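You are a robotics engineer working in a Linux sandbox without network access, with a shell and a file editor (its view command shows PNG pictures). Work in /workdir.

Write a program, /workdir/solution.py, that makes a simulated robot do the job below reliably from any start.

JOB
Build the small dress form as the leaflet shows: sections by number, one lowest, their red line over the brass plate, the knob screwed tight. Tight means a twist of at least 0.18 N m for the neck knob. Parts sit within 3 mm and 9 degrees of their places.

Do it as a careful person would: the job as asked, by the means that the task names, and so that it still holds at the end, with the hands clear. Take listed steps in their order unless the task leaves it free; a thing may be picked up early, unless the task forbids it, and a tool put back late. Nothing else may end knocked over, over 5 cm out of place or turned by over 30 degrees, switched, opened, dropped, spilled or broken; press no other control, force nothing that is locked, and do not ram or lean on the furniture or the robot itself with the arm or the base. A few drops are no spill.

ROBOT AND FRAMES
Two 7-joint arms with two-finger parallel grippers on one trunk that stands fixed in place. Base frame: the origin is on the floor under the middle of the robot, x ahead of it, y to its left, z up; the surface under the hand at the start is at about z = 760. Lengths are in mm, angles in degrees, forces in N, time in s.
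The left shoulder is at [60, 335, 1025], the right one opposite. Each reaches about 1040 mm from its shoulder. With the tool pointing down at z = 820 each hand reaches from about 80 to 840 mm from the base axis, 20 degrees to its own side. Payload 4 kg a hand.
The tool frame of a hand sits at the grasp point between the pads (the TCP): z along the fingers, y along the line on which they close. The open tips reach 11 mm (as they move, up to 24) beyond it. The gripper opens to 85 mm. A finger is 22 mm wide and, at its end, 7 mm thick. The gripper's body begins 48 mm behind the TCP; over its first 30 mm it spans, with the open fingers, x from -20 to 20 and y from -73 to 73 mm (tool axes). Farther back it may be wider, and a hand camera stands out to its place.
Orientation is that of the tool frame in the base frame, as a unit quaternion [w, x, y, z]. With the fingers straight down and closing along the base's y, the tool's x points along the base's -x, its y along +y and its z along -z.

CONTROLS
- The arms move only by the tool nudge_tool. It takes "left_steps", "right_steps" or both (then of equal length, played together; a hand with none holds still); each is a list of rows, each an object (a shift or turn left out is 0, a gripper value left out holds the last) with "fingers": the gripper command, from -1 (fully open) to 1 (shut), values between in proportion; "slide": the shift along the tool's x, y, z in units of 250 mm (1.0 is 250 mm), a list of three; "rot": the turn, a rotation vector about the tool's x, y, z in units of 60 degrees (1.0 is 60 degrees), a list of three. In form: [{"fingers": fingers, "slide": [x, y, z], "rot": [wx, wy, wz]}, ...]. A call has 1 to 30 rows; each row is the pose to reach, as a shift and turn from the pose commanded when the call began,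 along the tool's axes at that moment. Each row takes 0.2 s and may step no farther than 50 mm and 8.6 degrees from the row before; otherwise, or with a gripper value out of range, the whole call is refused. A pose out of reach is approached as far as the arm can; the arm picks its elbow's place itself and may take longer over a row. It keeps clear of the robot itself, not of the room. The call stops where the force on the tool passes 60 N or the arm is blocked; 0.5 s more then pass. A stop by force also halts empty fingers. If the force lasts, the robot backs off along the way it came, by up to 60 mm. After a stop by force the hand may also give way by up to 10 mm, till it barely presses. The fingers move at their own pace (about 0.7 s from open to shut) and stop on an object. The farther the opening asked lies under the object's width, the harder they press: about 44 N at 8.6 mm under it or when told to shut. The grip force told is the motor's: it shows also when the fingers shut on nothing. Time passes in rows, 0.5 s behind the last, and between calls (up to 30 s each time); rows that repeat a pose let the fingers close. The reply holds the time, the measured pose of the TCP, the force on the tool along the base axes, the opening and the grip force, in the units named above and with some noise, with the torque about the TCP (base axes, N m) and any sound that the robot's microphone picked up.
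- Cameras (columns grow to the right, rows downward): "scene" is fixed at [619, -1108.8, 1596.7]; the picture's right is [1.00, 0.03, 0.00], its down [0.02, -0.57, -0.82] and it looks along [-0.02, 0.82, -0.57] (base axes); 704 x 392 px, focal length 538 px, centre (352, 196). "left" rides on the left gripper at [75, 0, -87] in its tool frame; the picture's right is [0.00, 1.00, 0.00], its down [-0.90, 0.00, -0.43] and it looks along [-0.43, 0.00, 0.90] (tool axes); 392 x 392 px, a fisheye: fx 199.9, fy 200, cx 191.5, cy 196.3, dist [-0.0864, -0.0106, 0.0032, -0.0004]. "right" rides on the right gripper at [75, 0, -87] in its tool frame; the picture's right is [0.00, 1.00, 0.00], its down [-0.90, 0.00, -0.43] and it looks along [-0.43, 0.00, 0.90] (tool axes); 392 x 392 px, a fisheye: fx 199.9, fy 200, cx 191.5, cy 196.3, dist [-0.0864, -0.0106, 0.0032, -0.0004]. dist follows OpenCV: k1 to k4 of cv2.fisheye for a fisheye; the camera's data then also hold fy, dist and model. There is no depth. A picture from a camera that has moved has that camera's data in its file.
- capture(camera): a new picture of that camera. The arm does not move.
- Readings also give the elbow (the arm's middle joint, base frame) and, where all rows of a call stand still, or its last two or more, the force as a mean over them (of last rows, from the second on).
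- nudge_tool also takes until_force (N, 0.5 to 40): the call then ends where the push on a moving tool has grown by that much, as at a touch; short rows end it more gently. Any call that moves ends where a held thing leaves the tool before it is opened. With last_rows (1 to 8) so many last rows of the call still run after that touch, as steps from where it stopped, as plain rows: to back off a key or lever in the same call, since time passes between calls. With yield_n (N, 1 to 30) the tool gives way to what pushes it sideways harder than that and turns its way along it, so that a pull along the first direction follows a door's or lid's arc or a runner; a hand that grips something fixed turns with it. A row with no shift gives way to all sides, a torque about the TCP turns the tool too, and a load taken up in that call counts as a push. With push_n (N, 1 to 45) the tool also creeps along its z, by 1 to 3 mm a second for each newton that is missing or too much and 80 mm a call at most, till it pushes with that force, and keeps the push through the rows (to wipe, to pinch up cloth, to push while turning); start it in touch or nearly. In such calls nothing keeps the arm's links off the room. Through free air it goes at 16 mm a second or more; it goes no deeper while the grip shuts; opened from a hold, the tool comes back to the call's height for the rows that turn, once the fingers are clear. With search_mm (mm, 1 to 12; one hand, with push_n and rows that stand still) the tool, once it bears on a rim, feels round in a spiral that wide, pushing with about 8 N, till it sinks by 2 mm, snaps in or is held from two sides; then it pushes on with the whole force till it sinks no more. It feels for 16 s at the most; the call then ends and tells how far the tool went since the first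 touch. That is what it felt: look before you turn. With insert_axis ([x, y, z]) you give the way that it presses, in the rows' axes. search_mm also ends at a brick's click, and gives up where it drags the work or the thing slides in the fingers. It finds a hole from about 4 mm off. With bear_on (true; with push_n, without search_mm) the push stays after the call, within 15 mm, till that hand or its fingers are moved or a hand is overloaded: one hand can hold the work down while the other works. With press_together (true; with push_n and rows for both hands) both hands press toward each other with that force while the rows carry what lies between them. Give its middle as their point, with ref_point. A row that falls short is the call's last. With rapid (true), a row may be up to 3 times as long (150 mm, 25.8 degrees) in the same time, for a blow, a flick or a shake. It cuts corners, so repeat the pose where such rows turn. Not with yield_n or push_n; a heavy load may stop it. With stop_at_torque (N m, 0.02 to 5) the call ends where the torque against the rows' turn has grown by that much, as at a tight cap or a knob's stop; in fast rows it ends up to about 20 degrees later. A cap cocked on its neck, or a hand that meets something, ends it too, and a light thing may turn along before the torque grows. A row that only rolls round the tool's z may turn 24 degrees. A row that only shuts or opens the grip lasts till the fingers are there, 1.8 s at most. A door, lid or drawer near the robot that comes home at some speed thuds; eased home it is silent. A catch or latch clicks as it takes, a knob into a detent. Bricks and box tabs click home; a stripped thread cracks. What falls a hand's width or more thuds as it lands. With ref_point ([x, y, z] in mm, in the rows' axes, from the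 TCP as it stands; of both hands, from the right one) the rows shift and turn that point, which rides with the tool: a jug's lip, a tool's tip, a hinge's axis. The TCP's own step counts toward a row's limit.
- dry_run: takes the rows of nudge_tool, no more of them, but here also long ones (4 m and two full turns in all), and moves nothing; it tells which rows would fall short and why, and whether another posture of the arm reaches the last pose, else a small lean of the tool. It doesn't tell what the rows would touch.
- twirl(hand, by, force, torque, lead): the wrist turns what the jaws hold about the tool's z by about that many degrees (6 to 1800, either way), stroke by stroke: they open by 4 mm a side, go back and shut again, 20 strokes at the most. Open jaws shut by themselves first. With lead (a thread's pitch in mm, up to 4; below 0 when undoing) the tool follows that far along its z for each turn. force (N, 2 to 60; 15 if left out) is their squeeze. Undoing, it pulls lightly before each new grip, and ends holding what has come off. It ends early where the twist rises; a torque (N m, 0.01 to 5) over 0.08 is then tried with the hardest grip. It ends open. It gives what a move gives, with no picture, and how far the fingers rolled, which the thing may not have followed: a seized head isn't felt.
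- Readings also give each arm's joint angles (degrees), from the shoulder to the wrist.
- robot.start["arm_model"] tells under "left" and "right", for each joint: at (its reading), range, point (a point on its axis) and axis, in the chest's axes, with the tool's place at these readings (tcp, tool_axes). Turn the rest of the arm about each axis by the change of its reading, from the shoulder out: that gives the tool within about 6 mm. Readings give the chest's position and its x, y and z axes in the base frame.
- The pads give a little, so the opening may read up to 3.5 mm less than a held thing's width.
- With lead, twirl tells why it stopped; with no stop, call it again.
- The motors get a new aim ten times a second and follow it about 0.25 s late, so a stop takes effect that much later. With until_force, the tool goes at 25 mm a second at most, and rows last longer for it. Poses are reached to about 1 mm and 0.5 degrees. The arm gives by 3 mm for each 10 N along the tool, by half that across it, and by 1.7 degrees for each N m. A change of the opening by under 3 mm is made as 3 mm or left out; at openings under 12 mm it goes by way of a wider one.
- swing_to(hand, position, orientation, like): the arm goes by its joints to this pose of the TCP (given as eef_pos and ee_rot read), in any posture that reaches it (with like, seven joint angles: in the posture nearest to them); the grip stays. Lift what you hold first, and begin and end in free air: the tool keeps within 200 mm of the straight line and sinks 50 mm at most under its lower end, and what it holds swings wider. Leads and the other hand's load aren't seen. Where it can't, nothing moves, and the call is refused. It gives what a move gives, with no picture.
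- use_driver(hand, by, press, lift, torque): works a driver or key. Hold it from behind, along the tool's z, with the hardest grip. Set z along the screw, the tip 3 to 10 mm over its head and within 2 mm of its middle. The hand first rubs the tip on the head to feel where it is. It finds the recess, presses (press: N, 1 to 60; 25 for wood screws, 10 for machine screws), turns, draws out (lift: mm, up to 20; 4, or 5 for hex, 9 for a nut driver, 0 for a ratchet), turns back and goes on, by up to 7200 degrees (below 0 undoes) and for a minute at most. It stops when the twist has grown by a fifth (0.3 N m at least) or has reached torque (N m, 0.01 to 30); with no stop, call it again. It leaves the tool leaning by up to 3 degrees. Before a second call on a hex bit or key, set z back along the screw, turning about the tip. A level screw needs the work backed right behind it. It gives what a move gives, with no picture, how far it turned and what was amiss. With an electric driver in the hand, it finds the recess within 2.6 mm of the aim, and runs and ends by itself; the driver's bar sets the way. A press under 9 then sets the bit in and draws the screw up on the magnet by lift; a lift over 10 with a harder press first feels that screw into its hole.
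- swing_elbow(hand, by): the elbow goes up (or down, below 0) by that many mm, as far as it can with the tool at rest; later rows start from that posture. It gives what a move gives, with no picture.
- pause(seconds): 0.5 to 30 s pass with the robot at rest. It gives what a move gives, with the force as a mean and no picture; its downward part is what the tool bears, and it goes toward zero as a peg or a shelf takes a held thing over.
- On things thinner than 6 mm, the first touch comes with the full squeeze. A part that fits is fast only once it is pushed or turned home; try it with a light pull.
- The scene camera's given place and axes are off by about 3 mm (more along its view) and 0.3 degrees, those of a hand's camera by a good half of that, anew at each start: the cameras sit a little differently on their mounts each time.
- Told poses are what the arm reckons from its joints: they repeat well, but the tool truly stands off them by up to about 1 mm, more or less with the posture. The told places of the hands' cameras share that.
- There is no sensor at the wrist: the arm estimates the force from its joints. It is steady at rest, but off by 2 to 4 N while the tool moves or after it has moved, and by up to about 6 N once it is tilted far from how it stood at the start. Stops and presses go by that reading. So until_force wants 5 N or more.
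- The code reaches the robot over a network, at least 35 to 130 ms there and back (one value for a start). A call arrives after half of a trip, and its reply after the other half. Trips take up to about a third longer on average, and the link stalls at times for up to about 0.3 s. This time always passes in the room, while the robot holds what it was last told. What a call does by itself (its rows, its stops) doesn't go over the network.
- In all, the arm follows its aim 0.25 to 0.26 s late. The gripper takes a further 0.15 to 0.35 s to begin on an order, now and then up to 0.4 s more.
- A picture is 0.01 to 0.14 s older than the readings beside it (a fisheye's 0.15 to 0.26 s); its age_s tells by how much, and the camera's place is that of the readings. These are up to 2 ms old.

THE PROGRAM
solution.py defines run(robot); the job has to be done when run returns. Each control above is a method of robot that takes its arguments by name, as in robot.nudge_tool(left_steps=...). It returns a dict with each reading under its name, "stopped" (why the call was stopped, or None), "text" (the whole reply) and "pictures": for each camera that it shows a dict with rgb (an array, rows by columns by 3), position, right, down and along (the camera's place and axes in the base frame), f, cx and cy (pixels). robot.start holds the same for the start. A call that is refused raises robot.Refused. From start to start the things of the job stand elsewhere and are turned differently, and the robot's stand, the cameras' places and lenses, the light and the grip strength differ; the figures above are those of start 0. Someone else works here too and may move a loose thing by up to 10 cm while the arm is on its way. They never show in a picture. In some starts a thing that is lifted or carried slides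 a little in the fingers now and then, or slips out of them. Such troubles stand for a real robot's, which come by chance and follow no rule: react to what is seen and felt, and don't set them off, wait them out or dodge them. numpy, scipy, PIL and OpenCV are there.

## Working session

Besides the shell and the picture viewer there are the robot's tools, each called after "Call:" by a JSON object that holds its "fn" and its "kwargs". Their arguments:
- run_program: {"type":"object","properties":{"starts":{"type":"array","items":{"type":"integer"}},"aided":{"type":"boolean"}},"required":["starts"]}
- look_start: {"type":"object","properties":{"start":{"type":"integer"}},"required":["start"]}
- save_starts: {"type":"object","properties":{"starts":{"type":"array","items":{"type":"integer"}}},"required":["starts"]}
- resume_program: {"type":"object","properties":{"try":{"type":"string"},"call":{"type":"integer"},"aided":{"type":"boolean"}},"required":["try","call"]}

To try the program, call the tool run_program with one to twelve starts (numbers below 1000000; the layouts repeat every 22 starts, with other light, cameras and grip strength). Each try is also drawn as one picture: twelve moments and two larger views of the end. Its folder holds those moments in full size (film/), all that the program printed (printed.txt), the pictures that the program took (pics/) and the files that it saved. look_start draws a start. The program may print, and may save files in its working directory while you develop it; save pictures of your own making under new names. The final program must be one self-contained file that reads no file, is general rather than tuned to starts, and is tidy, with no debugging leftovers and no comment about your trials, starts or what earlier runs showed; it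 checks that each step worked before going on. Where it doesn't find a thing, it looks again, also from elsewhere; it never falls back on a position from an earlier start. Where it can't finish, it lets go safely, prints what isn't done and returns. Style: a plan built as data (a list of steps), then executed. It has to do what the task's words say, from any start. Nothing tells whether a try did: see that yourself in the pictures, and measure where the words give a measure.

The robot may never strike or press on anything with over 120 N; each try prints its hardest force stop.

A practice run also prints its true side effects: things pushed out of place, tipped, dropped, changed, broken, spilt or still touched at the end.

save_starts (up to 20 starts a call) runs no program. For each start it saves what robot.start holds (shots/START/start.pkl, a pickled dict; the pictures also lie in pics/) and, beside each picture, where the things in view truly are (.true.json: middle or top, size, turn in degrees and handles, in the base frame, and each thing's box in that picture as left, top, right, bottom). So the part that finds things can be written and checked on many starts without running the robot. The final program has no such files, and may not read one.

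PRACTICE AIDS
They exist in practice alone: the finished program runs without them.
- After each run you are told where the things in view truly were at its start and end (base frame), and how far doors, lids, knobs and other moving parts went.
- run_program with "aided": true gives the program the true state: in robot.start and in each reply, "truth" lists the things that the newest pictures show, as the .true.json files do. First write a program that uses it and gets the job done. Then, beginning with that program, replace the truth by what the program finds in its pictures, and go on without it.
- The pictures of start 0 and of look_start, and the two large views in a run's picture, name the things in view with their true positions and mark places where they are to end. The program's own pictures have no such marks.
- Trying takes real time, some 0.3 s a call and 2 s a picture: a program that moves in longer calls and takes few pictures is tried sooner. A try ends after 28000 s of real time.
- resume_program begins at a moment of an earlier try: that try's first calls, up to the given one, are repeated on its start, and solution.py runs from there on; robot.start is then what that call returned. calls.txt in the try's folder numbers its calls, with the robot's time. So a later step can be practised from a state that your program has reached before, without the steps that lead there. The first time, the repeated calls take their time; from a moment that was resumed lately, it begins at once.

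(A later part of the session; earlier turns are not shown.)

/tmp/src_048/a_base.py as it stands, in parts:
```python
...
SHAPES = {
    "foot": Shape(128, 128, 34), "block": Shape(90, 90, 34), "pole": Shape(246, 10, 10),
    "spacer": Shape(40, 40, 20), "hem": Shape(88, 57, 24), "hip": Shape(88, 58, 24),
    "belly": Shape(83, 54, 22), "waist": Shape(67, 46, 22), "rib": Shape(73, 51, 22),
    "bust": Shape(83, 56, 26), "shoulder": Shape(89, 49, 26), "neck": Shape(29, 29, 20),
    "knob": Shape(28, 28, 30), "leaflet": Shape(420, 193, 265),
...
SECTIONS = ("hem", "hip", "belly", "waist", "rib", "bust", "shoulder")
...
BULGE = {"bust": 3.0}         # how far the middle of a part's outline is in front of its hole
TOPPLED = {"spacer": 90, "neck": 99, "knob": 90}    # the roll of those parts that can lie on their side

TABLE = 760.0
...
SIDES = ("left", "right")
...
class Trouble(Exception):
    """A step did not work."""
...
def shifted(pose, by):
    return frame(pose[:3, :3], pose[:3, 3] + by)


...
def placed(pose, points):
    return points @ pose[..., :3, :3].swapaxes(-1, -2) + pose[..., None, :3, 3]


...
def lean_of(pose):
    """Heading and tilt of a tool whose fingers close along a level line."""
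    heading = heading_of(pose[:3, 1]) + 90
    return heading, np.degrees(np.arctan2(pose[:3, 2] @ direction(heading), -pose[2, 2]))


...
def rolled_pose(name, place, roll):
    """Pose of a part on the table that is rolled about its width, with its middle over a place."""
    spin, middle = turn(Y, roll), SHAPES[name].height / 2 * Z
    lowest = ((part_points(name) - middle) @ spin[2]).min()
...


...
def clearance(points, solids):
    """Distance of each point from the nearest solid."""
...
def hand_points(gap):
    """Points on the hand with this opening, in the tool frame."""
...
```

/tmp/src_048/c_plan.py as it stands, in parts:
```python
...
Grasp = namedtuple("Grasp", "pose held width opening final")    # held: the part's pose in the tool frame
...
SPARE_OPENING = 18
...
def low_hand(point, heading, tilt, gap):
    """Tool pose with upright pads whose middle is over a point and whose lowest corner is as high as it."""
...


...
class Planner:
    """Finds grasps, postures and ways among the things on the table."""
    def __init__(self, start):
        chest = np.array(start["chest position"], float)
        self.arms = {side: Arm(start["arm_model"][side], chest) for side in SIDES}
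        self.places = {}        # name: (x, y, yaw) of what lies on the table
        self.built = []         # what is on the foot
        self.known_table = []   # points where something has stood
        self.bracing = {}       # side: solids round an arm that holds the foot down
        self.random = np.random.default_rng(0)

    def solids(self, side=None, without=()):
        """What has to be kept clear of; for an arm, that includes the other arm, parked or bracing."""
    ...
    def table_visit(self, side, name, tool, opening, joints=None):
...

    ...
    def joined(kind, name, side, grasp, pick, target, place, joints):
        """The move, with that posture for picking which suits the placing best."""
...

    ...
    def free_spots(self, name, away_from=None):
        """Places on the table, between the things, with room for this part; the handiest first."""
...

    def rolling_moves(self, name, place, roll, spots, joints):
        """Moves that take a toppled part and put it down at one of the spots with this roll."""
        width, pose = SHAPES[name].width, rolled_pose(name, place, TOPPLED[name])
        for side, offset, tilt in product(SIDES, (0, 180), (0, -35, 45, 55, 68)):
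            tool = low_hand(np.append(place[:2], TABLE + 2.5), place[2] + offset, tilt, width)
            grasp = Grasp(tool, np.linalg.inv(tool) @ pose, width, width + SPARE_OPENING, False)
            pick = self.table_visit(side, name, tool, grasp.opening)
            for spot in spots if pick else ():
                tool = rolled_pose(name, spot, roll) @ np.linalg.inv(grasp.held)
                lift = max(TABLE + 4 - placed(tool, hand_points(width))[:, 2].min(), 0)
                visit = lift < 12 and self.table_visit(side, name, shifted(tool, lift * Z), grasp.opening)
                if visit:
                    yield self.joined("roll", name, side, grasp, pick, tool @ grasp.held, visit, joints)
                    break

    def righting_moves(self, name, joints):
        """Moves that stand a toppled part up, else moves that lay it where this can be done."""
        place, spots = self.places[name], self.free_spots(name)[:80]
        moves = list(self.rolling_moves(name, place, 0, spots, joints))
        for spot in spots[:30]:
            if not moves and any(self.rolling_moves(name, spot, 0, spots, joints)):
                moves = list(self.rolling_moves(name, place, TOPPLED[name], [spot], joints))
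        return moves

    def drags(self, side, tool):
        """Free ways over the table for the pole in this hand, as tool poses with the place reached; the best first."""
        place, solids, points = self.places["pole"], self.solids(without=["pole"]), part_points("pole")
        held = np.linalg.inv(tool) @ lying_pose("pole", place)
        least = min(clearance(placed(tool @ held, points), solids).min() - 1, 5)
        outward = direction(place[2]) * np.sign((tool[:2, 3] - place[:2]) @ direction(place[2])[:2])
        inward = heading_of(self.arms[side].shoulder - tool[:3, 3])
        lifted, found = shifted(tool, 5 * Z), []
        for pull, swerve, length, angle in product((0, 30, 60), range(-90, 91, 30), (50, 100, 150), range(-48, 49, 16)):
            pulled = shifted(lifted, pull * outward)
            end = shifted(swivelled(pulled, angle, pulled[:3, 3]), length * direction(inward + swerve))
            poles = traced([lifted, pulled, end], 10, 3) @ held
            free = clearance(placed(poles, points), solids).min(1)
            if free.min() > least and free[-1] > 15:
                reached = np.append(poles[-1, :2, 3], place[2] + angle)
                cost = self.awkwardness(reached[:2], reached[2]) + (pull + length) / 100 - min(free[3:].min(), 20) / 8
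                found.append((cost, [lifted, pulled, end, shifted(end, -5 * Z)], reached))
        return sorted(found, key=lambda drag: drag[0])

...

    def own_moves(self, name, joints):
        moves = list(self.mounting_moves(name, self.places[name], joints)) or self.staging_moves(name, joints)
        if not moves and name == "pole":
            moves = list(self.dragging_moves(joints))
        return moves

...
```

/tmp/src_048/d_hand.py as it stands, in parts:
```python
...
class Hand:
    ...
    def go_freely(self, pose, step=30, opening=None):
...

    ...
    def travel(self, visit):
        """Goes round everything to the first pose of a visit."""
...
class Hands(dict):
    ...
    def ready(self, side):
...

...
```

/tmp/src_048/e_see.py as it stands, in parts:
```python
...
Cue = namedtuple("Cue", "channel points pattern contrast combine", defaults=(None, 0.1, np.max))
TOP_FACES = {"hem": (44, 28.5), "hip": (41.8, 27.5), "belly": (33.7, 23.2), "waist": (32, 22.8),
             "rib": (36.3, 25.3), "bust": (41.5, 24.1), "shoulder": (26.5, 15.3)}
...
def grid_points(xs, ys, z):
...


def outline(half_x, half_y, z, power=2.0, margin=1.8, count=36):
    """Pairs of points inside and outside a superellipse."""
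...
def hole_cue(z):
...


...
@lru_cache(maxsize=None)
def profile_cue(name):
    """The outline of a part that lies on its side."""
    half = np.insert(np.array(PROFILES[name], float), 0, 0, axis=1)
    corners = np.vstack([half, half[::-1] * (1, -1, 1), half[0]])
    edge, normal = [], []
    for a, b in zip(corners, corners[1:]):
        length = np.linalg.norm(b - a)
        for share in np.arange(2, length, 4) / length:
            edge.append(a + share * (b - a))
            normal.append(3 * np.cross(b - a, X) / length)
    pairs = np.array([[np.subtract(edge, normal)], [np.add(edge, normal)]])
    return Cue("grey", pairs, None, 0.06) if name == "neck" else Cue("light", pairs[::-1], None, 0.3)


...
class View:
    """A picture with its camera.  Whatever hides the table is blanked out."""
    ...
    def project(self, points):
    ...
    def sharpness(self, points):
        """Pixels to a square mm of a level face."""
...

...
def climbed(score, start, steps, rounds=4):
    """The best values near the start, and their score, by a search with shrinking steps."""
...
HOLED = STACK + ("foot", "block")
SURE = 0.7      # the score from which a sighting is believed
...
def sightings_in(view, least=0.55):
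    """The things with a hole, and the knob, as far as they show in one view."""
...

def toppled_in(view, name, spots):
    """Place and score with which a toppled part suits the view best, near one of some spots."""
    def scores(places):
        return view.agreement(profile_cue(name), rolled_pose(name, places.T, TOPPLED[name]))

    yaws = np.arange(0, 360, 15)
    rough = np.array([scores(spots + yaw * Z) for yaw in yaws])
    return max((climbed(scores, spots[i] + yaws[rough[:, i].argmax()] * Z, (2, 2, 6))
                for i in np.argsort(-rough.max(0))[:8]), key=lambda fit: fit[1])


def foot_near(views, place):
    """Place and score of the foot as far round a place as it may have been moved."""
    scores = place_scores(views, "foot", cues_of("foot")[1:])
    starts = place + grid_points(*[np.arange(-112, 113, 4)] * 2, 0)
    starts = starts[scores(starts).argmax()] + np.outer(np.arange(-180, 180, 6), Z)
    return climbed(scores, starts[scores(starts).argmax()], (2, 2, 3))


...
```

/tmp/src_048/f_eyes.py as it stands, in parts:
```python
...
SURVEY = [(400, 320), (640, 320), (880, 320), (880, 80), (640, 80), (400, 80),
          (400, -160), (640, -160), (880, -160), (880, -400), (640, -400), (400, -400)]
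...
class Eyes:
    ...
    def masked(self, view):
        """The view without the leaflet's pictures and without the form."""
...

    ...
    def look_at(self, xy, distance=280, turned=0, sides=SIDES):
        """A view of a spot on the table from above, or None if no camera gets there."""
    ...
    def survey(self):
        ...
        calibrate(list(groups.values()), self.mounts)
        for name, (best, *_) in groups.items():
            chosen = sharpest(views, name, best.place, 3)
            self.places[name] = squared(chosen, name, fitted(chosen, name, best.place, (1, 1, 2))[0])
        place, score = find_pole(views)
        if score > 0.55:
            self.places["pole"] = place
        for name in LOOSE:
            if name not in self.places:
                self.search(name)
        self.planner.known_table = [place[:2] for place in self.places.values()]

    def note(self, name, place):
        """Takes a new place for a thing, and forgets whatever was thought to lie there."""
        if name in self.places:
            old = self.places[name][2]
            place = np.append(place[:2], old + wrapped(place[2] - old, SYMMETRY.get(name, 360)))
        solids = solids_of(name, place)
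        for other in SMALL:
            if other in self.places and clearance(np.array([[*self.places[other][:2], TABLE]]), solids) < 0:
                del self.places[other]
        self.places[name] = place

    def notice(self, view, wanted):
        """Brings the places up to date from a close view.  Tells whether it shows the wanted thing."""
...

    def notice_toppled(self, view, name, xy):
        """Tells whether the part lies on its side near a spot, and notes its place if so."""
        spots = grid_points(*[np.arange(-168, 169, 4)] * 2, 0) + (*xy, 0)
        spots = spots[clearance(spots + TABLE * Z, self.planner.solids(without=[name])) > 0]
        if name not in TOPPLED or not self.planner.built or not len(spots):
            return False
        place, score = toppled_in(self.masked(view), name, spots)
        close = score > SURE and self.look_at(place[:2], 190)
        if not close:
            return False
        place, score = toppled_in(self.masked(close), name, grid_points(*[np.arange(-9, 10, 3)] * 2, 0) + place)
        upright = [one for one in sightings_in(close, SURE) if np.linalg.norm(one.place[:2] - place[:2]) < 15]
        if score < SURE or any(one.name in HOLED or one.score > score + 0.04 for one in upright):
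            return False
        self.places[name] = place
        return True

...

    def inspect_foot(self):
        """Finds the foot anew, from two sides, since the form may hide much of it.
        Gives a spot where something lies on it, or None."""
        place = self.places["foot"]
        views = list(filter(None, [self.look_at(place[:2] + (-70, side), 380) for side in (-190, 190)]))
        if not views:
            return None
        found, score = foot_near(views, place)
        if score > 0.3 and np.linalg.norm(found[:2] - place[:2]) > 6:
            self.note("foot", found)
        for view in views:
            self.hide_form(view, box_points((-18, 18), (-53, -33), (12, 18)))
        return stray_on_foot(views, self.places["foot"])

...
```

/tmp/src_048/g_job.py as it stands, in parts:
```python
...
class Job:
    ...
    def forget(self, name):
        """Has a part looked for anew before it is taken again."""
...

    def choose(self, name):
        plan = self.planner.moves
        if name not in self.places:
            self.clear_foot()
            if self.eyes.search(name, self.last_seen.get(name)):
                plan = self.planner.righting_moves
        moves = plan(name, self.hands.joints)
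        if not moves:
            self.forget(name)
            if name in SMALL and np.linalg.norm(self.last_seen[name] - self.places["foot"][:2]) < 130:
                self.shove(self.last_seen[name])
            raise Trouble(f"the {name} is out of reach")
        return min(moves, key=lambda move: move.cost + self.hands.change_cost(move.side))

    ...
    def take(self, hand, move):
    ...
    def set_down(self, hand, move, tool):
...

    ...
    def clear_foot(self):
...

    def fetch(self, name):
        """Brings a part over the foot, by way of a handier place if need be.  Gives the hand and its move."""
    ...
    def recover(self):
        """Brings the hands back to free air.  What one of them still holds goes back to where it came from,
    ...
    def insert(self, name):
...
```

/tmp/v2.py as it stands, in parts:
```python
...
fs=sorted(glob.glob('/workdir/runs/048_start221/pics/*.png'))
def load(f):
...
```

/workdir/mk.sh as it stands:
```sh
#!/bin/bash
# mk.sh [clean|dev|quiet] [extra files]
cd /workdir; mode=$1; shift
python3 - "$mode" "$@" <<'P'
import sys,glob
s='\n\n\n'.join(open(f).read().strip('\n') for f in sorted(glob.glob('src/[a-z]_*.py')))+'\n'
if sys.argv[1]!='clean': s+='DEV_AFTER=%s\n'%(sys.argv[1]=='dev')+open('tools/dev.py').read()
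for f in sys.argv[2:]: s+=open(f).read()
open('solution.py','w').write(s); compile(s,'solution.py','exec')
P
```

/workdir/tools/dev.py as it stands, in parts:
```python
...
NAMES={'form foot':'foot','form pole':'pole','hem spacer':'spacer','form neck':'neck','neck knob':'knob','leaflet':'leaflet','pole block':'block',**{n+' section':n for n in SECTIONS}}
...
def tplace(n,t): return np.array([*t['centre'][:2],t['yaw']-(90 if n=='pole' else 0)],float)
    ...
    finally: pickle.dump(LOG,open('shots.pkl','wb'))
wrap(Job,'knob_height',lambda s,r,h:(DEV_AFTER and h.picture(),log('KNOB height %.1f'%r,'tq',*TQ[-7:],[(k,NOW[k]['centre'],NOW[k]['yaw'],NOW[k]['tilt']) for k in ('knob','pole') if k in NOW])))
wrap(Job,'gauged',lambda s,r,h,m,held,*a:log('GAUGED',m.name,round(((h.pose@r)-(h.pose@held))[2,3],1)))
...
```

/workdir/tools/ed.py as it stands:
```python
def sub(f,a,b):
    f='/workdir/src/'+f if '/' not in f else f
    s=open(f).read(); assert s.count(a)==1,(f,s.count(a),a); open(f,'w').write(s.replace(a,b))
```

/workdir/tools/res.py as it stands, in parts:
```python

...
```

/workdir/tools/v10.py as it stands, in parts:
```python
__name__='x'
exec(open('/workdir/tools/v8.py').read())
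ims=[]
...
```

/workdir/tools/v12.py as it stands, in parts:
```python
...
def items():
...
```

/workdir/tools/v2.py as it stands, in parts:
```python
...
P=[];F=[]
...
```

```bash
cd /workdir && cat > /tmp/e4.py <<'E'
import sys; sys.path.insert(0,'/workdir/tools')
from ed import sub
A,C,E,F,G=['src/'+f for f in ('a_base.py','c_plan.py','e_see.py','f_eyes.py','g_job.py')]
sub(A,'''TOPPLED = {"spacer": 90, "neck": 99, "knob": 90}    # the roll of those parts that can lie on their side
''','''FALLEN_ROLL = {"spacer": 90, "neck": 99, "knob": 90, **dict.fromkeys(SECTIONS, 180)}    # if not upright after a fall
TIPPING_ROLL = 60             # a section that is let go on its end with this roll tips onto its underside
''')
s=open(C).read(); a=s.index('    def rolling_moves('); b=s.index('    def drags(')
s=s[:a]+'''    def rolling_moves(self, name, place, roll, spots, joints):
        """Moves that take a fallen part and put it down at one of the spots with this roll."""
        width = SHAPES[name].width
        for side, offset, tilt in product(SIDES, (0, 180), (0, -35, 45, 55, 63)):
            tool = low_hand(np.append(place[:2], TABLE + 2.5), place[2] + offset, tilt, width)
            alike = (180 - offset) * Z * (name in SECTIONS)     # an upturned section is the same from both ends
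            held = np.linalg.inv(tool) @ rolled_pose(name, place + alike, FALLEN_ROLL[name])
            grasp = Grasp(tool, held, width, width + SPARE_OPENING, False)
            pick = self.table_visit(side, name, tool, grasp.opening)
            for spot in spots if pick else ():
                tool = rolled_pose(name, spot, roll) @ np.linalg.inv(held)
                lift = max(TABLE + 4 - placed(tool, hand_points(width))[:, 2].min(), 0)
                visit = lift < 12 and self.table_visit(side, name, shifted(tool, lift * Z), grasp.opening)
                if visit:
                    yield self.joined("roll", name, side, grasp, pick, tool @ held, visit, joints)
                    break

    def righting_moves(self, name, joints):
        """Moves that turn a fallen part upright, else moves that lay it where this can be done."""
        place, spots, roll = self.places[name], self.free_spots(name)[:80], TIPPING_ROLL * (name in SECTIONS)
        moves = list(self.rolling_moves(name, place, roll, spots, joints))
        for spot in spots[:30]:
            if not moves and any(self.rolling_moves(name, spot, roll, spots, joints)):
                moves = list(self.rolling_moves(name, place, FALLEN_ROLL[name], [spot], joints))
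        return moves

'''+s[b:]
open(C,'w').write(s)
sub(E,'''def profile_cue(name):
    """The outline of a part that lies on its side."""
''','''def fallen_cues(name):
    """Cues of a section that lies upside down, or of a round part on its side.  The outline comes first."""
    if name in SECTIONS:
        underside = TOP_FACES[SECTIONS[max(SECTIONS.index(name) - 1, 0)]]
        return [Cue("yellow", outline(*underside, 0, 2.4, 3), None, 0.08), hole_cue(0)]
''')
sub(E,'''    return Cue("grey", pairs, None, 0.06) if name == "neck" else Cue("light", pairs[::-1], None, 0.3)''',
'''    return [Cue("grey", pairs, None, 0.06) if name == "neck" else Cue("light", pairs[::-1], None, 0.3)]''')
s=open(E).read(); a=s.index('def toppled_in('); b=s.index('def foot_near(')
s=s[:a]+'''def fallen_in(view, name, spots):
    """Place and score with which a fallen part suits the view best, near one of some spots."""
    def scores(places, cues=fallen_cues(name)):
        return view.score(cues, rolled_pose(name, places.T, FALLEN_ROLL[name]))

    yaws = np.arange(0, 360, 15)
    rough = np.array([scores(spots + yaw * Z, fallen_cues(name)[:1]) for yaw in yaws])
    return max((climbed(scores, spots[i] + yaws[rough[:, i].argmax()] * Z, (2, 2, 6))
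                for i in np.argsort(-rough.max(0))[:8]), key=lambda fit: fit[1])


'''+s[b:]
open(E,'w').write(s)
s=open(F).read(); a=s.index('    def notice_toppled('); b=s.index('    def inspect_foot(')
s=s[:a]+'''    def notice_fallen(self, view, name, xy):
        """Tells whether the part lies on its side or upside down near a spot, and notes its place if so."""
        spots = grid_points(*[np.arange(-168, 169, 4)] * 2, 0) + (*xy, 0)
        spots = spots[clearance(spots + TABLE * Z, self.planner.solids(without=[name])) > 0]
        if name not in FALLEN_ROLL or not self.planner.built or not len(spots):
            return False
        place, score = fallen_in(self.masked(view), name, spots)
        close = score > SURE - 0.1 and self.look_at(place[:2], 190)
        if not close:
            return False
        place, score = fallen_in(self.masked(close), name, grid_points(*[np.arange(-9, 10, 3)] * 2, 0) + place)
        upright = [one for one in sightings_in(close, SURE) if np.linalg.norm(one.place[:2] - place[:2]) < 15]
        if score < SURE or any(one.name in HOLED or one.score > score + 0.04 for one in upright):
            return False
        self.places[name] = place
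        return True

    def search(self, name, near=None):
        """Looks for a thing where it was last, then all over the table.  Tells whether it is upright."""
        spots = np.array(SURVEY, float)
        if near is not None:
            spots = np.vstack([near, spots[np.argsort(np.linalg.norm(spots - near, axis=1))]])
        for offset, turned in (((0, 0), 0), ((110, -110), 50)):
            for xy in spots + offset:
                view = self.look_at(xy, turned=turned)
                seen = view and self.notice(view, name)
                if view and not (seen and name in HOLED) and self.notice_fallen(view, name, xy):
                    return False
                if seen:
                    return True
        raise Trouble(f"the {name} was not found")

'''+s[b:]
open(F,'w').write(s)
sub(G,'''            if self.eyes.search(name, self.last_seen.get(name)):''','''            if not self.eyes.search(name, self.last_seen.get(name)):''')
s=open('tools/dev.py').read().replace('toppled_in','fallen_in'); open('tools/dev.py','w').write(s)
E
python3 /tmp/e4.py && ./mk.sh clean && cat > /tmp/t11.py <<'E'
import time
exec(open('/tmp/v2.py').read().split("if __name__")[0])
import pickle
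c=np.array([520,19,782.]); n=0
for f in fs[43:90]:
    v=View('left',load(f),np.zeros(6)); u,w=v.project(c[None])
    if int(f.split('/')[-1][:3])>280 and 40<u[0]<350 and 40<w[0]<280 and v.sharpness(c)>.25 and n<6:
        n+=1; t=time.time(); sp=grid_points(*[np.arange(-168,169,4)]*2,0)+(521.3,21,0); p,s=fallen_in(v,'rib',sp)
        print(f[-13:],round(float(v.sharpness(c)),2),p.round(),round(s,2),'%.1fs'%(time.time()-t))
st=pickle.load(open('/workdir/shots/1/start.pkl','rb')); P=Planner(st)
P.places.update({k:np.array(v,float) for k,v in dict(foot=(685,118,143),leaflet=(808,366,-63),block=(885,-151,-61)).items()}); P.built+=['pole','spacer','hem']
P.known_table=[p[:2] for p in P.places.values()]+[np.array(p) for p in ((575,-235),(957,-102),(410,245),(430,3))]
J={k:np.array([0,20,0,80,0,80,0.]) for k in SIDES}
for n in ('hip','waist','shoulder'):
    o=[]
    for yaw in (0,60,120,200,270):
        P.places[n]=np.array([570,40,yaw*1.]); t0=time.time(); m=min(P.righting_moves(n,J),key=lambda m:m.cost,default=None)
        o.append((m and '%.0f>%.0f'%(lean_of(m.grasp.pose)[1],lean_of(m.place.poses[1])[1]),round(time.time()-t0)))
    del P.places[n]; print(n,o)
E
python3 /tmp/t11.py
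```

```text
/285_left.png 0.4 [521.  18.  11.] 0.95 0.5s
/288_left.png 0.38 [523.  19. 189.] 0.84 0.5s
/293_left.png 0.37 [518.  17. 194.] 0.94 0.5s
324_right.png 0.48 [522.  19.  16.] 0.95 0.5s
342_right.png 0.29 [521.  26. 193.] 0.92 0.5s
357_right.png 0.4 [525.  20. 194.] 0.94 0.5s
hip [('55>-65', 0), ('63>-57', 0), ('55>-65', 0), ('55>-65', 0), ('55>-65', 0)]
waist [('63>-57', 0), ('63>-57', 0), ('63>-57', 0), ('63>-57', 0), ('63>-57', 0)]
shoulder [('55>-65', 0), ('55>-65', 0), ('55>-65', 0), ('55>-65', 0), ('55>-65', 0)]
```

```bash
cd /workdir && python3 - <<'E'
import sys; sys.path.insert(0,'/workdir/tools')
from ed import sub
sub('src/c_plan.py','''                    yield self.joined("roll", name, side, grasp, pick, tool @ held, visit, joints)
''','''                    yield self.joined("roll", name, side, grasp, pick, tool @ held,
                                      visit._replace(cost=visit.cost + lift), joints)
''')
E
cat > tools/x16.py <<'E'
def run1(robot):
    job=Job(robot); P=job.planner
    job.places.update({k:np.array(v,float) for k,v in dict(foot=(654,66,-63),leaflet=(879,330,-63),block=(861,-232,-63),pole=(718,-98,162),spacer=(903,-71,-172),hem=(396,265,-124),hip=(548,-101,-11),belly=(561,182,-128),waist=(680,-315,32),rib=(438,150,113),bust=(556,341,-57),shoulder=(504,244,30),neck=(722,-25,104),knob=(772,-187,100)).items()})
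    for t in robot.start['truth']:
        n=NAMES.get(t['name'],t['name']); TR[n]=t
        if n in job.places: job.places[n]=tplace(n,t)
    P.known_table=[p[:2] for p in job.places.values()]; P.built+=['pole']; job.hands.lift()
    job.clear_foot=lambda:None
    global SURVEY; SURVEY=SURVEY[4:6]
    class Done(Exception): pass
    ch=job.choose
    def choose(n):
        m=ch(n); print(' CHOSE',m.name,m.kind,round(lean_of(m.grasp.pose)[1]),round(lean_of(m.place.poses[1])[1]),TR[n]['centre'],TR[n]['tilt'])
        if m.kind!='roll': raise Done
        return m
    job.choose=choose
    for name in SECTIONS:
        try:
            FALLEN_ROLL[name]=0
            m=min(P.rolling_moves(name,job.places[name],-120,P.free_spots(name)[:80],job.hands.joints),key=lambda m:m.cost,default=None)
            FALLEN_ROLL[name]=180
            if not m: print('no flip',name); continue
            hand=job.hands.ready(m.side); hand.travel(m.pick); job.move=m; job.take(hand,m); hand.go_freely(m.pick.poses[-1]); hand.travel(m.place)
            job.set_down(hand,m,m.place.poses[1]); job.forget(name)
        except Trouble as e: print('flip',name,e)
        for k in range(3):
            try: job.recover(); job.fetch(name)
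            except Done: break
            except Trouble as e: print(e)
    for l in open('log.txt'):
        if l.startswith('FALLEN') and 'close' in l: print(l[:130].strip())
E
./mk.sh quiet tools/res.py tools/x16.py && echo ok
```

```text
ok
```

Call:
{"fn": "run_program", "kwargs": {"starts": [19], "aided": true}}

```text
start 19: the program ran to its end; ended at 536 s after 230 calls; force stops 0; side effects: none; picture: runs/049_start19/film.png
truly, at the start (base frame, mm): form foot middle [654.0, 66.0, 777.0], turned -63.0 degrees; form pole middle [718.0, -98.0, 770.0], turned -108.0 degrees; hem spacer middle [903.0, -71.0, 770.0], turned -172.0 degrees; hem section middle [396.0, 265.0, 772.0], turned -124.0 degrees; hip section middle [548.0, -101.0, 772.0], turned -11.0 degrees; belly section middle [561.0, 182.0, 771.0], turned -128.0 degrees; waist section middle [680.0, -315.0, 771.0], turned 32.0 degrees; rib section middle [438.0, 150.0, 771.0], turned 113.0 degrees; bust section middle [556.0, 341.0, 773.0], turned -57.0 degrees; shoulder section middle [504.0, 244.0, 773.0], turned 30.0 degrees; form neck middle [722.0, -25.0, 770.0], turned 104.0 degrees; neck knob middle [772.0, -187.0, 775.0], turned 100.0 degrees; leaflet middle [843.0, 330.0, 893.0], turned -63.0 degrees
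truly, at the end (base frame, mm): form foot middle [654.0, 66.0, 777.0], turned -63.0 degrees; form pole middle [718.0, -98.0, 770.0], turned -108.0 degrees; hem spacer middle [903.0, -71.0, 770.0], turned -172.0 degrees; hem section middle [385.0, 215.0, 772.0], turned 60.0 degrees; hip section middle [615.0, -204.0, 772.0], turned -1.0 degrees; belly section middle [654.0, 216.0, 771.0], turned -179.0 degrees; waist section middle [656.0, -311.0, 771.0], turned -2.0 degrees; rib section middle [450.0, 95.0, 771.0], turned 32.0 degrees; bust section middle [613.0, 321.0, 773.0], turned -2.0 degrees; shoulder section middle [504.0, 244.0, 773.0], turned 30.0 degrees; form neck middle [722.0, -25.0, 770.0], turned 104.0 degrees; neck knob middle [772.0, -187.0, 775.0], turned 100.0 degrees; leaflet middle [843.0, 330.0, 893.0], turned -63.0 degrees
the hem is out of reach
the hem is out of reach
the hem is out of reach
 CHOSE hip roll 63 -57 [621.0, -205.0, 772.0] 180
 CHOSE hip mount 55 55 [615.0, -204.0, 772.0] 0
 CHOSE belly roll 0 0 [561.0, 182.0, 771.0] 0
 CHOSE belly roll 63 -57 [683.0, 215.0, 771.0] 180
 CHOSE belly stage 0 0 [654.0, 216.0, 771.0] 0
 CHOSE waist roll 63 -57 [659.0, -311.0, 771.0] 180
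 CHOSE waist mount 55 55 [656.0, -311.0, 771.0] 0
 CHOSE rib roll 63 -57 [449.0, 94.0, 771.0] 180
 CHOSE rib mount 55 55 [450.0, 95.0, 771.0] 0
 CHOSE bust roll 63 -57 [614.0, 319.0, 773.0] 180
 CHOSE bust mount 55 55 [613.0, 321.0, 773.0] 0
flip shoulder the fingers met something over the shoulder
 CHOSE shoulder mount 55 55 [504.0, 244.0, 773.0] 0
FALLEN hem close [386.9 215.8 419.2] 0.94 [] ([385.0, 215.0, 772.0], 60.0, 180)
FALLEN hem close [386.9 215.8 240. ] 0.94 [] ([385.0, 215.0, 772.0], 60.0, 180)
FALLEN hem close [385.9 215.8 420. ] 0.94 [] ([385.0, 215.0, 772.0], 60.0, 180)
FALLEN hip close [ 622.9 -203.5  179.2] 0.96 [] ([621.0, -205.0, 772.0], 0.0, 180)
FALLEN belly close [666.5 213.5 181.5] 0.97 [] False
FALLEN belly close [685.2 216.5 180.8] 0.97 [] ([683.0, 215.0, 771.0], 180.0, 180)
FALLEN waist close [ 661.8 -310.5  179.2] 0.96 [] ([659.0, -311.0, 771.0], 0.0, 180)
FALLEN rib close [450.8  93.8 211.5] 0.96 [] ([449.0, 94.0, 771.0], 30.0, 180)
FALLEN bust close [615.8 316.8   4.5] 0.97 [] ([614.0, 319.0, 773.0], 4.0, 180)
```

```bash
cd /workdir && grep -B4 -A1 "TROUBLE the fingers" runs/049_start19/log.txt | cut -c1-170; ./mk.sh clean; cat > /tmp/t12.py <<'E'
import pickle,time,sys,numpy as np
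exec(open('/workdir/solution.py').read().split('# ======== development')[0])
L=pickle.load(open('/workdir/runs/049_start19/shots.pkl','rb'))
st=pickle.load(open('/workdir/shots/19/start.pkl','rb')); P=Planner(st)
P.places.update(L[1]['places']); P.places['hem']=np.array([386.9,215.8,60]); P.built+=['pole']
P.known_table=[p[:2] for p in P.places.values()]+[np.array([396,265])]
J={k:np.array([0,20,0,80,0,80,0.]) for k in SIDES}
print({k:v.round() for k,v in P.places.items()})
place=P.places['hem']; spots=P.free_spots('hem'); print(len(spots))
for side,offset,tilt in product(SIDES,(0,180),(0,-35,45,55,63)):
    tool=low_hand(np.append(place[:2],TABLE+2.5),place[2]+offset,tilt,57)
    print(side[0],offset,tilt,bool(P.table_visit(side,'hem',tool,75)),end='; ')
print()
print([int(any(P.rolling_moves('hem',s,60,spots[:80],J))) for s in spots[:12]])
print([int(any(P.rolling_moves('hem',place,180,[s],J))) for s in spots[:12]])
E
python3 /tmp/t12.py | cut -c1-900
```

```text
   #221 519 l swing travel [601.9 315.7 866.5] F [ 0.4 -0.1  0.5] gap 85.1 0.1 J [ 38  36  29 123 -56 -16  17] 
   #222 522 l swing travel [494.2 237.9 852.4] F [0.2 0.3 0.6] gap 85.1 0.0 J [ 62  49  17 135 -77 -51  -5] 
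   #223 523 l nudge take [495.3 239.1 813.4] F [-0.3  0.1  1. ] gap 67.1 0.1 J [ 61  56  15 133 -74 -52 -13] 
   #224 525 l nudge take [495.1 238.7 792.8] F [-1.4  1.8  0. ] gap 67.1 0.0 J [ 60  60  15 132 -73 -53 -16] stopped in row 7 (left hand): the force on the tool changed b
TROUBLE the fingers met something over the shoulder
   #225 526 l nudge let_go<recover [495.  238.7 792.9] F [-1.9  1.7 -1.3] gap 67.1 0.0 J [ 61  60  15 132 -73 -53 -16] 
{'foot': array([654.,  66., -63.]), 'leaflet': array([843., 330., -63.]), 'block': array([ 861., -232.,  -63.]), 'pole': array([ 718.,  -98., -198.]), 'spacer': array([ 903.,  -71., -172.]), 'hip': array([ 548., -101.,  -11.]), 'belly': array([ 561.,  182., -128.]), 'waist': array([ 680., -315.,   32.]), 'rib': array([438., 150., 113.]), 'bust': array([556., 341., -57.]), 'shoulder': array([504., 244.,  30.]), 'neck': array([722., -25., 104.]), 'knob': array([ 772., -187.,  100.]), 'hem': array([387., 216.,  60.])}
256
l 0 0 False; l 0 -35 False; l 0 45 False; l 0 55 False; l 0 63 False; l 180 0 False; l 180 -35 False; l 180 45 False; l 180 55 False; l 180 63 False; r 0 0 False; r 0 -35 False; r 0 45 False; r 0 55 False; r 0 63 False; r 180 0 False; r 180 -35 False; r 180 45 False; r 180 55 False; r 180 63 False; 
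[1, 1, 0, 0, 1, 1, 1, 1, 1, 1, 1, 1]
[0, 0, 0, 0, 0, 0, 0, 0, 0, 0, 0, 0]
```

```bash
cd /workdir && cat > /tmp/e5.py <<'E'
import sys; sys.path.insert(0,'/workdir/tools')
from ed import sub
A,C,E,F,G=['src/'+f for f in ('a_base.py','c_plan.py','e_see.py','f_eyes.py','g_job.py')]
sub(C,'''        self.built = []         # what is on the foot
''','''        self.fallen = set()     # those of them that are not upright
        self.built = []         # what is on the foot
''')
sub(C,'''    def own_moves(self, name, joints):
''','''    def own_moves(self, name, joints):
        if name in self.fallen:
            return self.righting_moves(name, joints)
''')
sub(F,'''                del self.places[other]
        self.places[name] = place
''','''                del self.places[other]
        self.places[name] = place
        self.planner.fallen.discard(name)
''')
sub(F,'''            return False
        self.places[name] = place
        return True
''','''            return False
        self.places[name] = place
        self.planner.fallen.add(name)
        return True
''')
sub(F,'''"""Looks for a thing where it was last, then all over the table.  Tells whether it is upright."""''',
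'''"""Looks for a thing, first where it was last, then all over the table from several sides."""''')
sub(F,'''                if view and not (seen and name in HOLED) and self.notice_fallen(view, name, xy):
                    return False
                if seen:
                    return True
''','''                if view and not (seen and name in HOLED):       # only a hole tells that a part is upright
                    seen |= self.notice_fallen(view, name, xy)
                if seen:
                    return
''')
sub(G,'''        plan = self.planner.moves
        if name not in self.places:
            self.clear_foot()
            if not self.eyes.search(name, self.last_seen.get(name)):
                plan = self.planner.righting_moves
        moves = plan(name, self.hands.joints)
''','''        if name not in self.places:
            self.clear_foot()
            self.eyes.search(name, self.last_seen.get(name))
        moves = self.planner.moves(name, self.hands.joints)
''')
E
python3 /tmp/e5.py && ./mk.sh clean && cat >> /tmp/t12.py <<'E'
P.fallen.add('hem'); t=time.time(); print('MOVES',{(m.name,m.kind) for m in P.moves('hem',J)},round(time.time()-t))
E
python3 /tmp/t12.py | tail -1
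sed -i 's/        if m.kind!=.roll.: raise Done/        if m.kind!="roll" and m.name==n: raise Done/; s/for name in SECTIONS:/for name in ("hem","shoulder","spacer"):/; s/FALLEN_ROLL\[name\]=0/old=FALLEN_ROLL[name]; FALLEN_ROLL[name]=0/; s/FALLEN_ROLL\[name\]=180/FALLEN_ROLL[name]=old/; s/job.places\[name\],-120,/job.places[name],-120 if name in SECTIONS else 90,/' tools/x16.py && ./mk.sh quiet tools/res.py tools/x16.py && echo ok
```

```text
MOVES {('rib', 'stage')} 6
ok
```

Call:
{"fn": "run_program", "kwargs": {"starts": [19], "aided": true}}

```text
start 19: the program ran to its end; ended at 84 s after 36 calls; force stops 0; side effects: none; picture: runs/050_start19/film.png
truly, at the start (base frame, mm): form foot middle [654.0, 66.0, 777.0], turned -63.0 degrees; form pole middle [718.0, -98.0, 770.0], turned -108.0 degrees; hem spacer middle [903.0, -71.0, 770.0], turned -172.0 degrees; hem section middle [396.0, 265.0, 772.0], turned -124.0 degrees; hip section middle [548.0, -101.0, 772.0], turned -11.0 degrees; belly section middle [561.0, 182.0, 771.0], turned -128.0 degrees; waist section middle [680.0, -315.0, 771.0], turned 32.0 degrees; rib section middle [438.0, 150.0, 771.0], turned 113.0 degrees; bust section middle [556.0, 341.0, 773.0], turned -57.0 degrees; shoulder section middle [504.0, 244.0, 773.0], turned 30.0 degrees; form neck middle [722.0, -25.0, 770.0], turned 104.0 degrees; neck knob middle [772.0, -187.0, 775.0], turned 100.0 degrees; leaflet middle [843.0, 330.0, 893.0], turned -63.0 degrees
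truly, at the end (base frame, mm): form foot middle [654.0, 66.0, 777.0], turned -63.0 degrees; form pole middle [718.0, -98.0, 770.0], turned -108.0 degrees; hem spacer middle [903.0, -71.0, 770.0], turned -172.0 degrees; hem section middle [484.0, 61.0, 772.0], turned -151.0 degrees; hip section middle [548.0, -101.0, 772.0], turned -11.0 degrees; belly section middle [561.0, 182.0, 771.0], turned -128.0 degrees; waist section middle [680.0, -315.0, 771.0], turned 32.0 degrees; rib section middle [438.0, 150.0, 771.0], turned 113.0 degrees; bust section middle [556.0, 341.0, 773.0], turned -57.0 degrees; shoulder section middle [504.0, 244.0, 773.0], turned 30.0 degrees; form neck middle [722.0, -25.0, 770.0], turned 104.0 degrees; neck knob middle [772.0, -187.0, 775.0], turned 100.0 degrees
 CHOSE hem roll 55 -65 [388.0, 221.0, 772.0] 180
 CHOSE hem mount 55 55 [484.0, 61.0, 772.0] 0
no flip shoulder
no flip spacer
FALLEN hem close [390.4 222.   59.2] 0.94 [] ([388.0, 221.0, 772.0], 60.0, 180)
```

```bash
cd /workdir && python3 - <<'E'
s=open('tools/x16.py').read()
s=s.replace('("hem","shoulder","spacer")','("shoulder","spacer")')
s=s.replace('''            m=min(P.rolling_moves(''','''            sp=P.free_spots(name)[:80]; R=-120 if name in SECTIONS else 90
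            m=next(m for s in sp if any(P.rolling_moves(name,s,R,sp,job.hands.joints)) for m in P.rolling_moves(name,job.places[name],0,[s],job.hands.joints))
            hand=job.hands.ready(m.side); hand.travel(m.pick); job.move=m; job.take(hand,m); hand.go_freely(m.pick.poses[-1]); hand.travel(m.place)
            job.set_down(hand,m,m.place.poses[1])
            m=min(P.rolling_moves(''')
s=s.replace('''    P.known_table=''','''    for n in ('hem','hip','belly'): job.places[n]=job.places[n]
    P.known_table=''')
open('tools/x16.py','w').write(s)
E
./mk.sh quiet tools/res.py tools/x16.py && echo ok
```

```text
ok
```

Call:
{"fn": "run_program", "kwargs": {"starts": [19], "aided": true}}

```text
start 19: the program ran to its end; ended at 232 s after 110 calls; force stops 0; side effects: none; picture: runs/051_start19/film.png
truly, at the start (base frame, mm): form foot middle [654.0, 66.0, 777.0], turned -63.0 degrees; form pole middle [718.0, -98.0, 770.0], turned -108.0 degrees; hem spacer middle [903.0, -71.0, 770.0], turned -172.0 degrees; hem section middle [396.0, 265.0, 772.0], turned -124.0 degrees; hip section middle [548.0, -101.0, 772.0], turned -11.0 degrees; belly section middle [561.0, 182.0, 771.0], turned -128.0 degrees; waist section middle [680.0, -315.0, 771.0], turned 32.0 degrees; rib section middle [438.0, 150.0, 771.0], turned 113.0 degrees; bust section middle [556.0, 341.0, 773.0], turned -57.0 degrees; shoulder section middle [504.0, 244.0, 773.0], turned 30.0 degrees; form neck middle [722.0, -25.0, 770.0], turned 104.0 degrees; neck knob middle [772.0, -187.0, 775.0], turned 100.0 degrees; leaflet middle [843.0, 330.0, 893.0], turned -63.0 degrees
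truly, at the end (base frame, mm): form foot middle [654.0, 66.0, 777.0], turned -63.0 degrees; form pole middle [718.0, -98.0, 770.0], turned -108.0 degrees; hem spacer middle [539.0, 21.0, 770.0], turned -160.0 degrees; hem section middle [396.0, 265.0, 772.0], turned -124.0 degrees; hip section middle [548.0, -101.0, 772.0], turned -11.0 degrees; belly section middle [561.0, 182.0, 771.0], turned -128.0 degrees; waist section middle [680.0, -315.0, 771.0], turned 32.0 degrees; rib section middle [438.0, 150.0, 771.0], turned 113.0 degrees; bust section middle [556.0, 341.0, 773.0], turned -57.0 degrees; shoulder section middle [657.0, 225.0, 778.0], turned -171.0 degrees; form neck middle [722.0, -25.0, 770.0], turned 104.0 degrees; neck knob middle [772.0, -187.0, 775.0], turned 100.0 degrees
the shoulder was not found
the shoulder was not found
the shoulder was not found
flip spacer the spacer is not between the fingers
 CHOSE spacer mount 55 55 [539.0, 21.0, 770.0] 0
FALLEN shoulder close [660.5 220.2   2.2] 0.32 [] ([657.0, 225.0, 778.0], -171.0, 113)
FALLEN shoulder close [658.5 220.5   9. ] 0.32 [] ([657.0, 225.0, 778.0], -171.0, 113)
FALLEN shoulder close [659.  221.  367.5] 0.35 [] ([657.0, 225.0, 778.0], -171.0, 113)
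```

```bash
cd /workdir && grep -B9 "TROUBLE the spacer" runs/051_start19/log.txt | cut -c1-130; ./mk.sh clean; awk 'length>120{print FNR": "length}' solution.py; wc -l solution.py
```

```text
   #96 206 r nudge let_go<set_down [504.3  73.3 787.6] F [-1.9 -0.3  2.1] gap 58.3 0.0 J [ 33  47 -22 110 116  26  57] 
   #97 207 r nudge let_go<set_down [503.7  71.7 858.4] F [-0.5 -0.2  0.8] gap 58.3 0.2 J [ 34  37 -19 109  90  20  81] 
   #98 208 r nudge let_go<set_down [503.6  71.7 858.2] F [-0.4  0.   0.9] gap 85.1 0.0 J [ 34  37 -19 109  90  20  81] 
   #99 212 r swing travel<park [ 561.3 -437.6 1016.8] F [ 0.3  0.  -1.3] gap 85.1 0.1 J [  0  19  -9 100  45  53  49] 
   #100 215 r swing travel<park [ 319.4 -519.8 1120.6] F [-0.5 -0.2  0.2] gap 85.1 0.1 J [-28   1   8  92   0  87  16] 
   #101 219 l swing travel [516.2  78.3 856.7] F [-0.3  0.3 -1.6] gap 84.7 0.0 J [ 10  58 -12  60 -15  87 -44] 
   #102 220 l nudge take [515.6  78.3 818.9] F [-2.1 -1.6 -0.7] gap 57.6 0.0 J [ 10  60 -12  62 -15  83 -43] 
   #103 222 l nudge take [516.   78.6 786.7] F [-2.5  2.  -0.8] gap 57.6 0.0 J [ 10  63 -12  62 -15  80 -42] 
   #104 224 l nudge take [516.1  78.6 787. ] F [-2.5  2.  -0.8] gap 0.0 27.8 J [ 10  63 -12  62 -15  80 -42] 
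TROUBLE the spacer is not between the fingers
1913 solution.py
```

Call:
{"fn": "run_program", "kwargs": {"starts": [221], "aided": true}}

```text
start 221: the program ran to its end; ended at 1037 s after 456 calls; force stops 0; side effects: none; picture: runs/052_start221/film.png
truly, at the start (base frame, mm): form foot middle [685.0, 118.0, 777.0], turned 143.0 degrees; form pole middle [957.0, -102.0, 770.0], turned 32.0 degrees; hem spacer middle [717.0, -166.0, 770.0], turned -76.0 degrees; hem section middle [410.0, 245.0, 772.0], turned -57.0 degrees; hip section middle [601.0, -53.0, 772.0], turned -142.0 degrees; belly section middle [533.0, 198.0, 771.0], turned -71.0 degrees; waist section middle [575.0, -235.0, 771.0], turned 56.0 degrees; rib section middle [391.0, 114.0, 771.0], turned 16.0 degrees; bust section middle [535.0, 386.0, 773.0], turned -47.0 degrees; shoulder section middle [486.0, 317.0, 773.0], turned -59.0 degrees; form neck middle [430.0, 3.0, 770.0], turned -93.0 degrees; neck knob middle [744.0, -88.0, 775.0], turned -128.0 degrees; leaflet middle [808.0, 366.0, 893.0], turned -63.0 degrees; pole block middle [885.0, -151.0, 777.0], turned -61.0 degrees
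truly, at the end (base frame, mm): form foot middle [685.0, 118.0, 777.0], turned 143.0 degrees; form pole middle [685.0, 118.0, 892.0], turned 139.0 degrees; hem spacer middle [685.0, 118.0, 808.0], turned -37.0 degrees; hem section middle [685.0, 118.0, 830.0], turned 143.0 degrees; hip section middle [685.0, 118.0, 854.0], turned 143.0 degrees; belly section middle [685.0, 118.0, 877.0], turned 143.0 degrees; waist section middle [686.0, 118.0, 899.0], turned 141.0 degrees; rib section middle [686.0, 119.0, 921.0], turned 143.0 degrees; bust section middle [687.0, 121.0, 945.0], turned 140.0 degrees; shoulder section middle [686.0, 119.0, 971.0], turned 141.0 degrees; form neck middle [685.0, 119.0, 994.0], turned -42.0 degrees; neck knob middle [685.0, 118.0, 1019.0], turned -59.0 degrees
Trouble at 'thread hem': the left hand did not arrive: stopped in row 5 (left hand): the held thing left the tool; the commanded pose is now the measured one.
The dress form is built.
```

```bash
cd /workdir && for r in runs/038_start4[0-9] runs/038_start5* runs/037_start3[5-9]; do [ -f $r/log.txt ] && echo "$(basename $r) $(grep KNOB $r/log.txt | sed 's/\[(.*//; s/KNOB height//' | tail -2 | tr '\n' '|')"; done | cut -c1-170; grep -A0 "turn_knob" runs/038_start40/log.txt | tail -4 | cut -c1-140
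```

```text
038_start40  -1.9 tq 0.17 0.11 0.09 0.2 0.16 0.3 0.32 | -1.9 tq 0.3 0.32 0.35 0.29 0.45 0.26 0.49 |
038_start41  -1.5 tq -0.12 -0.12 -0.01 0.0 -0.13 -0.18 -0.2 | -2.0 tq -0.18 -0.2 0.12 0.15 0.34 0.41 0.3 |
038_start42  -1.9 tq -0.23 0.04 -0.1 0.02 0.1 0.18 0.34 | -2.3 tq 0.18 0.34 0.19 0.05 0.17 0.25 0.12 |
038_start43  -1.5 tq 0.04 -0.01 -0.03 -0.01 0.18 0.25 0.25 | -1.3 tq 0.25 0.25 0.32 0.21 0.41 0.23 0.35 |
038_start44  0.8 tq -0.05 -0.02 0.04 0.0 -0.04 0.11 0.27 | 0.7 tq 0.11 0.27 0.39 0.17 0.18 0.31 0.11 |
038_start45  0.1 tq 0.05 0.15 0.19 0.18 0.17 0.27 0.28 | -0.5 tq 0.27 0.28 0.17 0.31 0.27 0.19 0.45 |
038_start46  -0.7 tq -0.06 0.07 0.09 0.17 0.07 0.09 0.11 | -0.5 tq 0.09 0.11 0.14 0.18 0.16 0.29 0.17 |
038_start48  -0.2 tq -0.03 -0.18 -0.09 -0.08 0.04 -0.1 0.09 | -0.7 tq -0.1 0.09 0.0 0.03 0.12 0.05 0.13 |
038_start49  -0.1 tq 0.1 0.25 0.12 0.12 0.18 0.18 0.2 | -0.5 tq 0.18 0.2 0.18 0.28 0.39 0.37 0.19 |
038_start50  -2.0 tq 0.13 0.05 0.26 0.08 0.14 0.11 0.36 | -2.2 tq 0.11 0.36 0.33 0.39 0.34 0.27 0.24 |
038_start53  -1.4 tq 0.21 0.32 0.32 0.34 0.41 0.23 0.31 | -0.7 tq 0.23 0.31 0.25 0.28 0.21 0.39 0.29 |
038_start55  0.2 tq -0.03 -0.03 -0.13 -0.15 0.02 -0.07 -0.29 | -0.4 tq -0.07 -0.29 -0.11 0.09 0.01 -0.01 -0.11 |
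037_start35  -0.4 tq 0.04 0.27 0.09 0.19 0.06 0.22 0.05 | -0.9 tq 0.22 0.05 0.25 0.28 0.29 0.41 0.41 |
037_start36  0.1 tq -0.38 -0.28 -0.26 -0.2 -0.14 -0.22 -0.35 | -0.0 tq -0.22 -0.35 -0.08 -0.1 -0.06 -0.02 -0.11 |
037_start37  -0.3 tq -0.23 -0.23 -0.11 -0.23 -0.16 -0.05 -0.03 | -0.7 tq -0.05 -0.03 -0.17 0.11 0.1 0.09 0.06 |
037_start38  6.5 tq |
037_start39  -0.6 tq -0.11 -0.06 0.06 0.09 0.12 -0.06 0.21 | -0.5 tq -0.06 0.21 0.15 0.25 0.2 0.17 0.01 |
   #357 874 r nudge turn_knob<screw [ 717.6  -59.9 1033.3] F [-1.4  0.4  0.7] gap 27.6 38.7 J [ 36  50  15  37   9  80 -55] 
   #358 878 r nudge turn_knob<screw [ 721.1  -68.3 1033.5] F [ 0.9 -1.4  1.2] gap 39.7 0.0 J [  6  52 -24  36  -1  80  53] 
   #359 882 r nudge turn_knob<screw [ 718.2  -60.7 1033.5] F [-1.4 -1.   1. ] gap 27.6 39.1 J [ 36  50  16  37   8  79 -55] 
   #360 884 r nudge turn_knob<screw [ 717.9  -61.  1033.1] F [ 0.4 -1.4 -1.1] gap 39.7 0.1 J [ 36  50  16  37   8  79 -56] 
```

```bash
cd /workdir && ./mk.sh clean && cp solution.py /tmp/solution_053.py && grep -nE "truth|open\(|pickle|TODO|debug" solution.py; grep -n "print(" solution.py
```

```text
1902:                print(f"Trouble at '{step.action} {step.thing}': {trouble}.")
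1911:            print("Not done:", ", ".join(f"{action} {thing}" for action, thing in PLAN[done:-1]))
1913:    print("The dress form is built.")
```

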